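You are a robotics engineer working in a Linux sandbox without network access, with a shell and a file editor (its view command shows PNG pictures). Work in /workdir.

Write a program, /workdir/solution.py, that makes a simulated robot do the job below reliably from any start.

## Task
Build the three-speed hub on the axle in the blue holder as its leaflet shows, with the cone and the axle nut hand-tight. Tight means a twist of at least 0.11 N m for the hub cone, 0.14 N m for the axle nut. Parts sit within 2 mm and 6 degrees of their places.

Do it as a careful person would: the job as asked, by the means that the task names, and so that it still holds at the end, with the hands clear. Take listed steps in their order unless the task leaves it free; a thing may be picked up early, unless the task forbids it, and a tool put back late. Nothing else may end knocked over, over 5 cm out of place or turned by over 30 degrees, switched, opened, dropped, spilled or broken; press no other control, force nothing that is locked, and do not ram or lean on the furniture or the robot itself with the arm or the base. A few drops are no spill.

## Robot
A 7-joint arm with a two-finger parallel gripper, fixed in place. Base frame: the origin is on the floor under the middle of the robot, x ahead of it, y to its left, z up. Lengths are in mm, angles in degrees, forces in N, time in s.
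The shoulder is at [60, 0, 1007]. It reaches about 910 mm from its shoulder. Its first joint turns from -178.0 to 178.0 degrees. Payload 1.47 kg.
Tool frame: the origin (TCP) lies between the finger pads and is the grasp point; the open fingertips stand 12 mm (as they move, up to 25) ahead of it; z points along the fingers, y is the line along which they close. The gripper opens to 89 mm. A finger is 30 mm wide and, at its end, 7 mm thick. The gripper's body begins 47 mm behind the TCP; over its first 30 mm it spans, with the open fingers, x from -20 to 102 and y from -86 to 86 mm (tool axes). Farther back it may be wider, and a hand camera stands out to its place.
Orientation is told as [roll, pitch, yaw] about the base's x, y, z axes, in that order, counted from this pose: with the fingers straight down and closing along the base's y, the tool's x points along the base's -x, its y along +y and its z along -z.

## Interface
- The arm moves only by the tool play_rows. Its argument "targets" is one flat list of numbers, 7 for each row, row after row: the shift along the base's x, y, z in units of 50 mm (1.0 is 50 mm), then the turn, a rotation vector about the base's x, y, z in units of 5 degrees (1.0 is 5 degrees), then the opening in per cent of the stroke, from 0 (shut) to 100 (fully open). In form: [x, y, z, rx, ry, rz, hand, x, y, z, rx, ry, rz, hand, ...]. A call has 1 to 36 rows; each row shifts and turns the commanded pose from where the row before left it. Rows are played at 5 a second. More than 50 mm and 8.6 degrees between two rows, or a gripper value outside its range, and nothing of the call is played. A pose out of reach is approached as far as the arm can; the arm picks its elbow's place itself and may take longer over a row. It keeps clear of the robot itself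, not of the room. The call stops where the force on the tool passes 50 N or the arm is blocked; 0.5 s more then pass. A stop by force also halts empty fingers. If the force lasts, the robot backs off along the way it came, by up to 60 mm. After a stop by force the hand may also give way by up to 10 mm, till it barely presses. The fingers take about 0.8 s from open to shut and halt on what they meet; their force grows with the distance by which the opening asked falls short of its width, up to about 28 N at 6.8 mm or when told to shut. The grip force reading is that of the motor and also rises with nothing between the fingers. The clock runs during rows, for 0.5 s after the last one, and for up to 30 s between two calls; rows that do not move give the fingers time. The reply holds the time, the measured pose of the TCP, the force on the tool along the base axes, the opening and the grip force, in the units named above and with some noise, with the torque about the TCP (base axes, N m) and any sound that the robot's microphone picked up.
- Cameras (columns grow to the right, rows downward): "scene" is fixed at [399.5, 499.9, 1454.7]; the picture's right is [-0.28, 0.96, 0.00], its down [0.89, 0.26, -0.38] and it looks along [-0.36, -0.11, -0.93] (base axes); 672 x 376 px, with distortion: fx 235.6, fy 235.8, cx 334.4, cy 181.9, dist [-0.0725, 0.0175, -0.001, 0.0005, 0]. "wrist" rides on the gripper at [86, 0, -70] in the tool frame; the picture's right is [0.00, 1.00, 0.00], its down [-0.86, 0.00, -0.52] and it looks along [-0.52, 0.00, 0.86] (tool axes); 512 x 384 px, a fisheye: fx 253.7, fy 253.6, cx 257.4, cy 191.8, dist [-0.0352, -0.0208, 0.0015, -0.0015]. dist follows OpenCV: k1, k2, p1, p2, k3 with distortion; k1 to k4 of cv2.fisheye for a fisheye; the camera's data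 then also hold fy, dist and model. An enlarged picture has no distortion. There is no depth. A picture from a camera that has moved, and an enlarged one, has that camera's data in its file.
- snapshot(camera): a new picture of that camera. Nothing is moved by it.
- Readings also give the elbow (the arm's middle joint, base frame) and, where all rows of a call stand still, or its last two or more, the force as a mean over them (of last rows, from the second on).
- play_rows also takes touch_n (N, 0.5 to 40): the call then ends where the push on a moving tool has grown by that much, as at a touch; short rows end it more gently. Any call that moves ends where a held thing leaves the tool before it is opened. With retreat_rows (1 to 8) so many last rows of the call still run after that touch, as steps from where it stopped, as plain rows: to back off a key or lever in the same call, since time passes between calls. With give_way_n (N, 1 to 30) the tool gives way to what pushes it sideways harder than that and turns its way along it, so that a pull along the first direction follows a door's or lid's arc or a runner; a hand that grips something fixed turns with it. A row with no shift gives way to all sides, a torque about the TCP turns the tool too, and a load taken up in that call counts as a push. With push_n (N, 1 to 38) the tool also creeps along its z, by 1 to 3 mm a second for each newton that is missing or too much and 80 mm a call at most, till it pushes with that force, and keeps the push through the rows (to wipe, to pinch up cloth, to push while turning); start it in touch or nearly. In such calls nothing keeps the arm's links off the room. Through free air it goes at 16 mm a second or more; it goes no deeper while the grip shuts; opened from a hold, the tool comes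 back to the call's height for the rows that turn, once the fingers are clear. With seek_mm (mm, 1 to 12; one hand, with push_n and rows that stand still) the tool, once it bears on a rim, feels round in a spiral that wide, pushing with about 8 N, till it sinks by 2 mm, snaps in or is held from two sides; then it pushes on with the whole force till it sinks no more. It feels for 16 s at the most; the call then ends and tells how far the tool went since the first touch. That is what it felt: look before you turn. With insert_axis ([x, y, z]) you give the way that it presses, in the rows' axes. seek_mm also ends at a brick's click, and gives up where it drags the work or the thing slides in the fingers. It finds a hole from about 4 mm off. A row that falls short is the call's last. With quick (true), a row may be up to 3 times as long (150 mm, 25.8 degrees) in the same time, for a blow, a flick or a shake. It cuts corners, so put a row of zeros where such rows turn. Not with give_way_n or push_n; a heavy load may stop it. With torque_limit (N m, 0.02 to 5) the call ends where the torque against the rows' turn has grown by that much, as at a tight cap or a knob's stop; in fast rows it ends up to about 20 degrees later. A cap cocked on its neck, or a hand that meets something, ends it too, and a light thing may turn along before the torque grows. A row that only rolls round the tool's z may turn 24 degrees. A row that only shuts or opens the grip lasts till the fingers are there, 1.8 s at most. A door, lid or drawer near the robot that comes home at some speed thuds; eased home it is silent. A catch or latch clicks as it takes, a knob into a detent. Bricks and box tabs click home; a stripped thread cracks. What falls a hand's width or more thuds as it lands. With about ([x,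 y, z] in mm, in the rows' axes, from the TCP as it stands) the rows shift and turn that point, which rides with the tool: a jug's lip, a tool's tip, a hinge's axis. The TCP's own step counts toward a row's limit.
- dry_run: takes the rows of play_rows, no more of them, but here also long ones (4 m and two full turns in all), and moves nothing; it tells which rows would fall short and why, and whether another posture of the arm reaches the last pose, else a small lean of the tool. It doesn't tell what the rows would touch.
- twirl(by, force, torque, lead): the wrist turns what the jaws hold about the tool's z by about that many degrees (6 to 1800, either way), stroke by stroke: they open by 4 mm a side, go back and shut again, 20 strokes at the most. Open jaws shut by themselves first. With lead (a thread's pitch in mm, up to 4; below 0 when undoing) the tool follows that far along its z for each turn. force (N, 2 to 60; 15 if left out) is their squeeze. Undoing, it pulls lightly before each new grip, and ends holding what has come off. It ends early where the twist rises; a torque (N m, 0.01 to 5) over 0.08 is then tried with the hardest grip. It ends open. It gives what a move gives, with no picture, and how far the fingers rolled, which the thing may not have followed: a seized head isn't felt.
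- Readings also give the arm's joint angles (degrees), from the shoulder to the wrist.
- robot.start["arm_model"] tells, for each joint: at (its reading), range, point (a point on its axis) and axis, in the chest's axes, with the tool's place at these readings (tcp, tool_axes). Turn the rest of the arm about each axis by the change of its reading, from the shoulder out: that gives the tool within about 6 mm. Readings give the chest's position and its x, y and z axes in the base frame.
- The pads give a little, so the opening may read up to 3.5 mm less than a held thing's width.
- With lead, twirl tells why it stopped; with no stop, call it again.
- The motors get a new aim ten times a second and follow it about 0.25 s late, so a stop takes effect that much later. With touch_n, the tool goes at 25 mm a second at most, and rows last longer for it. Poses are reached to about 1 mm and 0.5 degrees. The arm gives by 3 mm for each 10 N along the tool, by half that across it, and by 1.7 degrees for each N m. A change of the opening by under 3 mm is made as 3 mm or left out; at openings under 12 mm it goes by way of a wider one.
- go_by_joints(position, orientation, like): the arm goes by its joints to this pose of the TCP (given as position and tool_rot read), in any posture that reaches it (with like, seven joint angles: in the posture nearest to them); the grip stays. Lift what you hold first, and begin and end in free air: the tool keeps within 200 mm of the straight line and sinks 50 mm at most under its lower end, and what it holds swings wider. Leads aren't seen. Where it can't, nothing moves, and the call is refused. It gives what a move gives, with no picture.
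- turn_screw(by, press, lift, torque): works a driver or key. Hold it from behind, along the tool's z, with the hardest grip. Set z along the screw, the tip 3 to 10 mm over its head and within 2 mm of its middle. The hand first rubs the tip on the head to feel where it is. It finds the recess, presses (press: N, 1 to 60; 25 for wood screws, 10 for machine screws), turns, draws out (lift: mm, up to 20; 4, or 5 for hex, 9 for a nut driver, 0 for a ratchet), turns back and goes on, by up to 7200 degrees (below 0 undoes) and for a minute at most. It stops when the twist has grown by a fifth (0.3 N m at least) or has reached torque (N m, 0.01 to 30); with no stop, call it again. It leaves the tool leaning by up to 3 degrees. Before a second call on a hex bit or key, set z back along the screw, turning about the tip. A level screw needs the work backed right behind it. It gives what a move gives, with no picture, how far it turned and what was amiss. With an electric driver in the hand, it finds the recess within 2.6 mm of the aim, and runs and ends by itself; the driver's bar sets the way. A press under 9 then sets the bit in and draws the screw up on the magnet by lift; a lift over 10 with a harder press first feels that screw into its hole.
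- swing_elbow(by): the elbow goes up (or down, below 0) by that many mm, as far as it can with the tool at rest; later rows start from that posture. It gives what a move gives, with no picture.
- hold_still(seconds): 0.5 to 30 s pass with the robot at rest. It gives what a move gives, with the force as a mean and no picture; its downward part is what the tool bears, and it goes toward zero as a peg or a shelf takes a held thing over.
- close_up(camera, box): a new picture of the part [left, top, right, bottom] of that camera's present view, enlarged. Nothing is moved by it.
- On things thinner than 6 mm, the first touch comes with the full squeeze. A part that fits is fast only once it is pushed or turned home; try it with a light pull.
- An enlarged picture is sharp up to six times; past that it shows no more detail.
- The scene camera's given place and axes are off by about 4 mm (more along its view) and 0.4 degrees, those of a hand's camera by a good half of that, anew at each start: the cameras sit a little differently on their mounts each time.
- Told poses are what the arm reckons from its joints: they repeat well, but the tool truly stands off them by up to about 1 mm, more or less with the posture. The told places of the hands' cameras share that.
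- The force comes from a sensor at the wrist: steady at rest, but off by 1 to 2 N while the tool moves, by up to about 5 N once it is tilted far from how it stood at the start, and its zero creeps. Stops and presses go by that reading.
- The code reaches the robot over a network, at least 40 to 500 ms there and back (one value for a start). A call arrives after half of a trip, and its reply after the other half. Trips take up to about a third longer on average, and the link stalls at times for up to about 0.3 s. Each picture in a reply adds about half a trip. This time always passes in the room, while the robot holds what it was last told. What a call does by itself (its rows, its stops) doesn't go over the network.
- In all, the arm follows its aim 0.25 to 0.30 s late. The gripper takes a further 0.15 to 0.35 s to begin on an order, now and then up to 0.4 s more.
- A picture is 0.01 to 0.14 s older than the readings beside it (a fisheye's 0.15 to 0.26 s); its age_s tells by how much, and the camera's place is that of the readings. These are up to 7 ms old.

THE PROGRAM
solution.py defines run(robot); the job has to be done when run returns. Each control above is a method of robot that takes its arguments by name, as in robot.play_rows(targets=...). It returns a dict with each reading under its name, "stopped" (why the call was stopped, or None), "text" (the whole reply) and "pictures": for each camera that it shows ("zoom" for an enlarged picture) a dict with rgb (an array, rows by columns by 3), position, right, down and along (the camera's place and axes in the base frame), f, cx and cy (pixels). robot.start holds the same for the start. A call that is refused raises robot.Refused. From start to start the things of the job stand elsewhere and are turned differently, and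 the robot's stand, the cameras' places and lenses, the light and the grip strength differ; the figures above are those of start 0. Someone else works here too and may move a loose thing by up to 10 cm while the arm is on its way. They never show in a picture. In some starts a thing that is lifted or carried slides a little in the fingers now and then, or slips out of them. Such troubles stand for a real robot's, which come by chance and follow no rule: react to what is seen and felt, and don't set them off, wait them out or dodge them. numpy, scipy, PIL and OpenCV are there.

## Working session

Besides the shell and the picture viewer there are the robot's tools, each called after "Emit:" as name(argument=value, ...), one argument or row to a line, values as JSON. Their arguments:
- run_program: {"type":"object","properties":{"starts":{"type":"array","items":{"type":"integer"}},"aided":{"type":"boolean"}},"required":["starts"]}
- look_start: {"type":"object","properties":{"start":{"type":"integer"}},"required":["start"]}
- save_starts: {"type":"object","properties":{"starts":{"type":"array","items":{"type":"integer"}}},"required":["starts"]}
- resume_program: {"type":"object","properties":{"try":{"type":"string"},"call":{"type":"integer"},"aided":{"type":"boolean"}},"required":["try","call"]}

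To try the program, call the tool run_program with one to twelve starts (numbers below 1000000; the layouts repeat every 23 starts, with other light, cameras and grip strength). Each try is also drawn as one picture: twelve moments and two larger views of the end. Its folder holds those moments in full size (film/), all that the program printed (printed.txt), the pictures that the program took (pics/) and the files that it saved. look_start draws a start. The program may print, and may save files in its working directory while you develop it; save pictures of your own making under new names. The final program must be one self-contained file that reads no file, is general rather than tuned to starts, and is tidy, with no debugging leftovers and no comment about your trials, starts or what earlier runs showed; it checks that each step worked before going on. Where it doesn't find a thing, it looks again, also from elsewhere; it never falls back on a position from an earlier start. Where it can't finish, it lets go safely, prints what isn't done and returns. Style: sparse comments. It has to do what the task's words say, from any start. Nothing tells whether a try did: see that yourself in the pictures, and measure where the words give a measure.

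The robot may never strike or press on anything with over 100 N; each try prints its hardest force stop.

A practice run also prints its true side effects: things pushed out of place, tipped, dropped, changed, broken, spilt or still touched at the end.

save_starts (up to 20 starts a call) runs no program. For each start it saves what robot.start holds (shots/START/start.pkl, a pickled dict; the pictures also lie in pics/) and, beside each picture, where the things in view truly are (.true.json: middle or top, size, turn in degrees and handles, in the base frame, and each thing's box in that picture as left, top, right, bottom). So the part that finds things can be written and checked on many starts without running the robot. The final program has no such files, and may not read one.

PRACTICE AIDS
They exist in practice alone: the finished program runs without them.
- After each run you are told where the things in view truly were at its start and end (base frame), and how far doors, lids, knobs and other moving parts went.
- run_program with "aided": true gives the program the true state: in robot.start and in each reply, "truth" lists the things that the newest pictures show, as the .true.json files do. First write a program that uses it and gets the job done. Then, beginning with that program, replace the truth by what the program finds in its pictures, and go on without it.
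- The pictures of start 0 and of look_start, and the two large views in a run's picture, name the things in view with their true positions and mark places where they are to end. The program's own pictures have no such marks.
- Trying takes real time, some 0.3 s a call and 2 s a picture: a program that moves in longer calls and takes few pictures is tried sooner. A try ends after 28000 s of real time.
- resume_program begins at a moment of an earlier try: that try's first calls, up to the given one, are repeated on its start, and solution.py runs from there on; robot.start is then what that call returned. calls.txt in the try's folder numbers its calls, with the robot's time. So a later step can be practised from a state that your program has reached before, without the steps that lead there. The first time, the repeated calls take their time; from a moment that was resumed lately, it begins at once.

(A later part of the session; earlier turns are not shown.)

View /tmp/a.png

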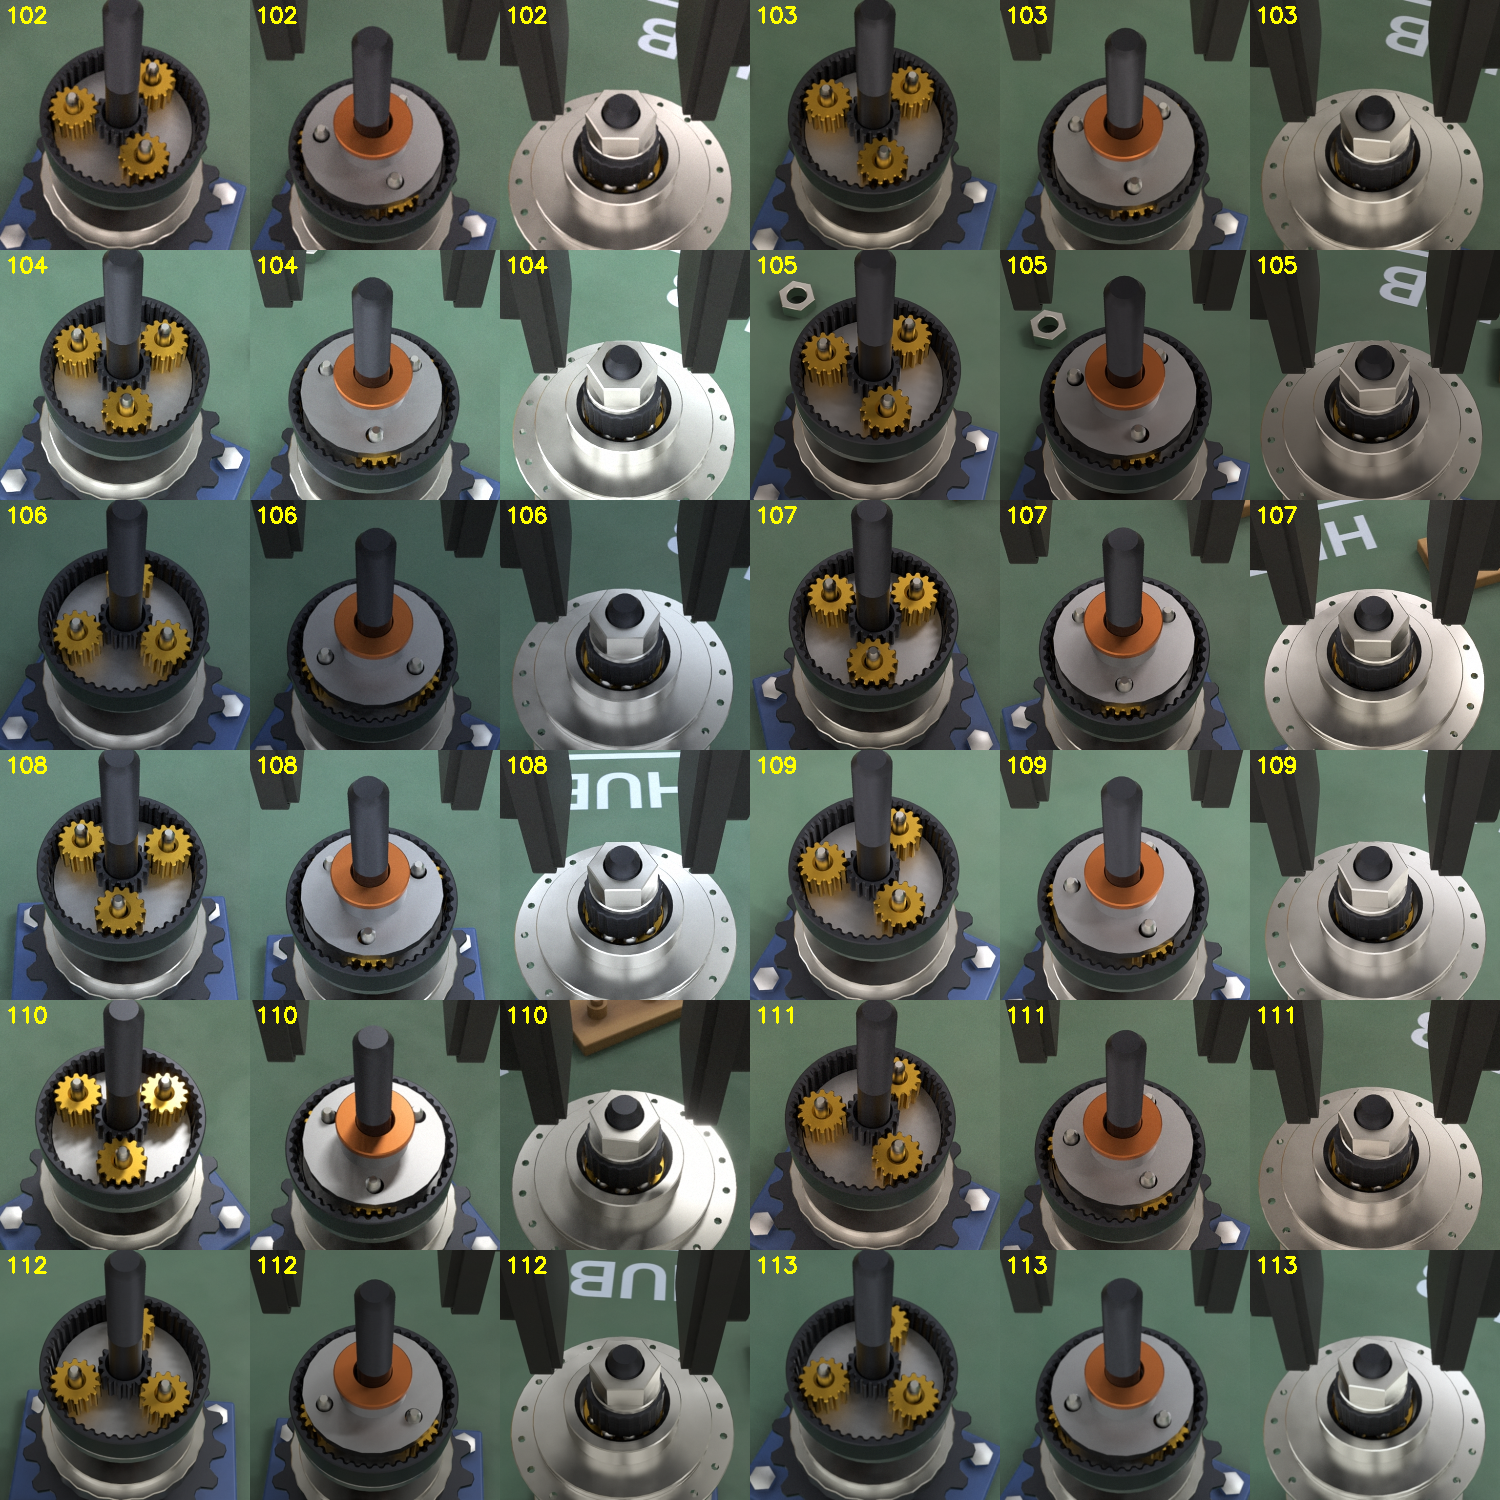

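View /tmp/b.png

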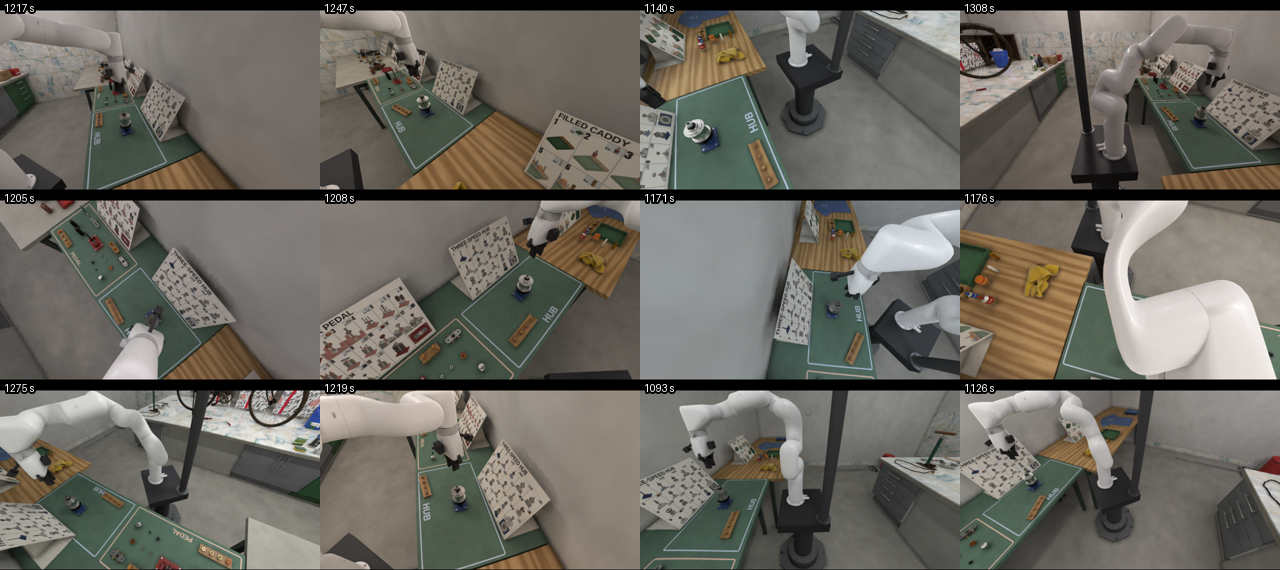

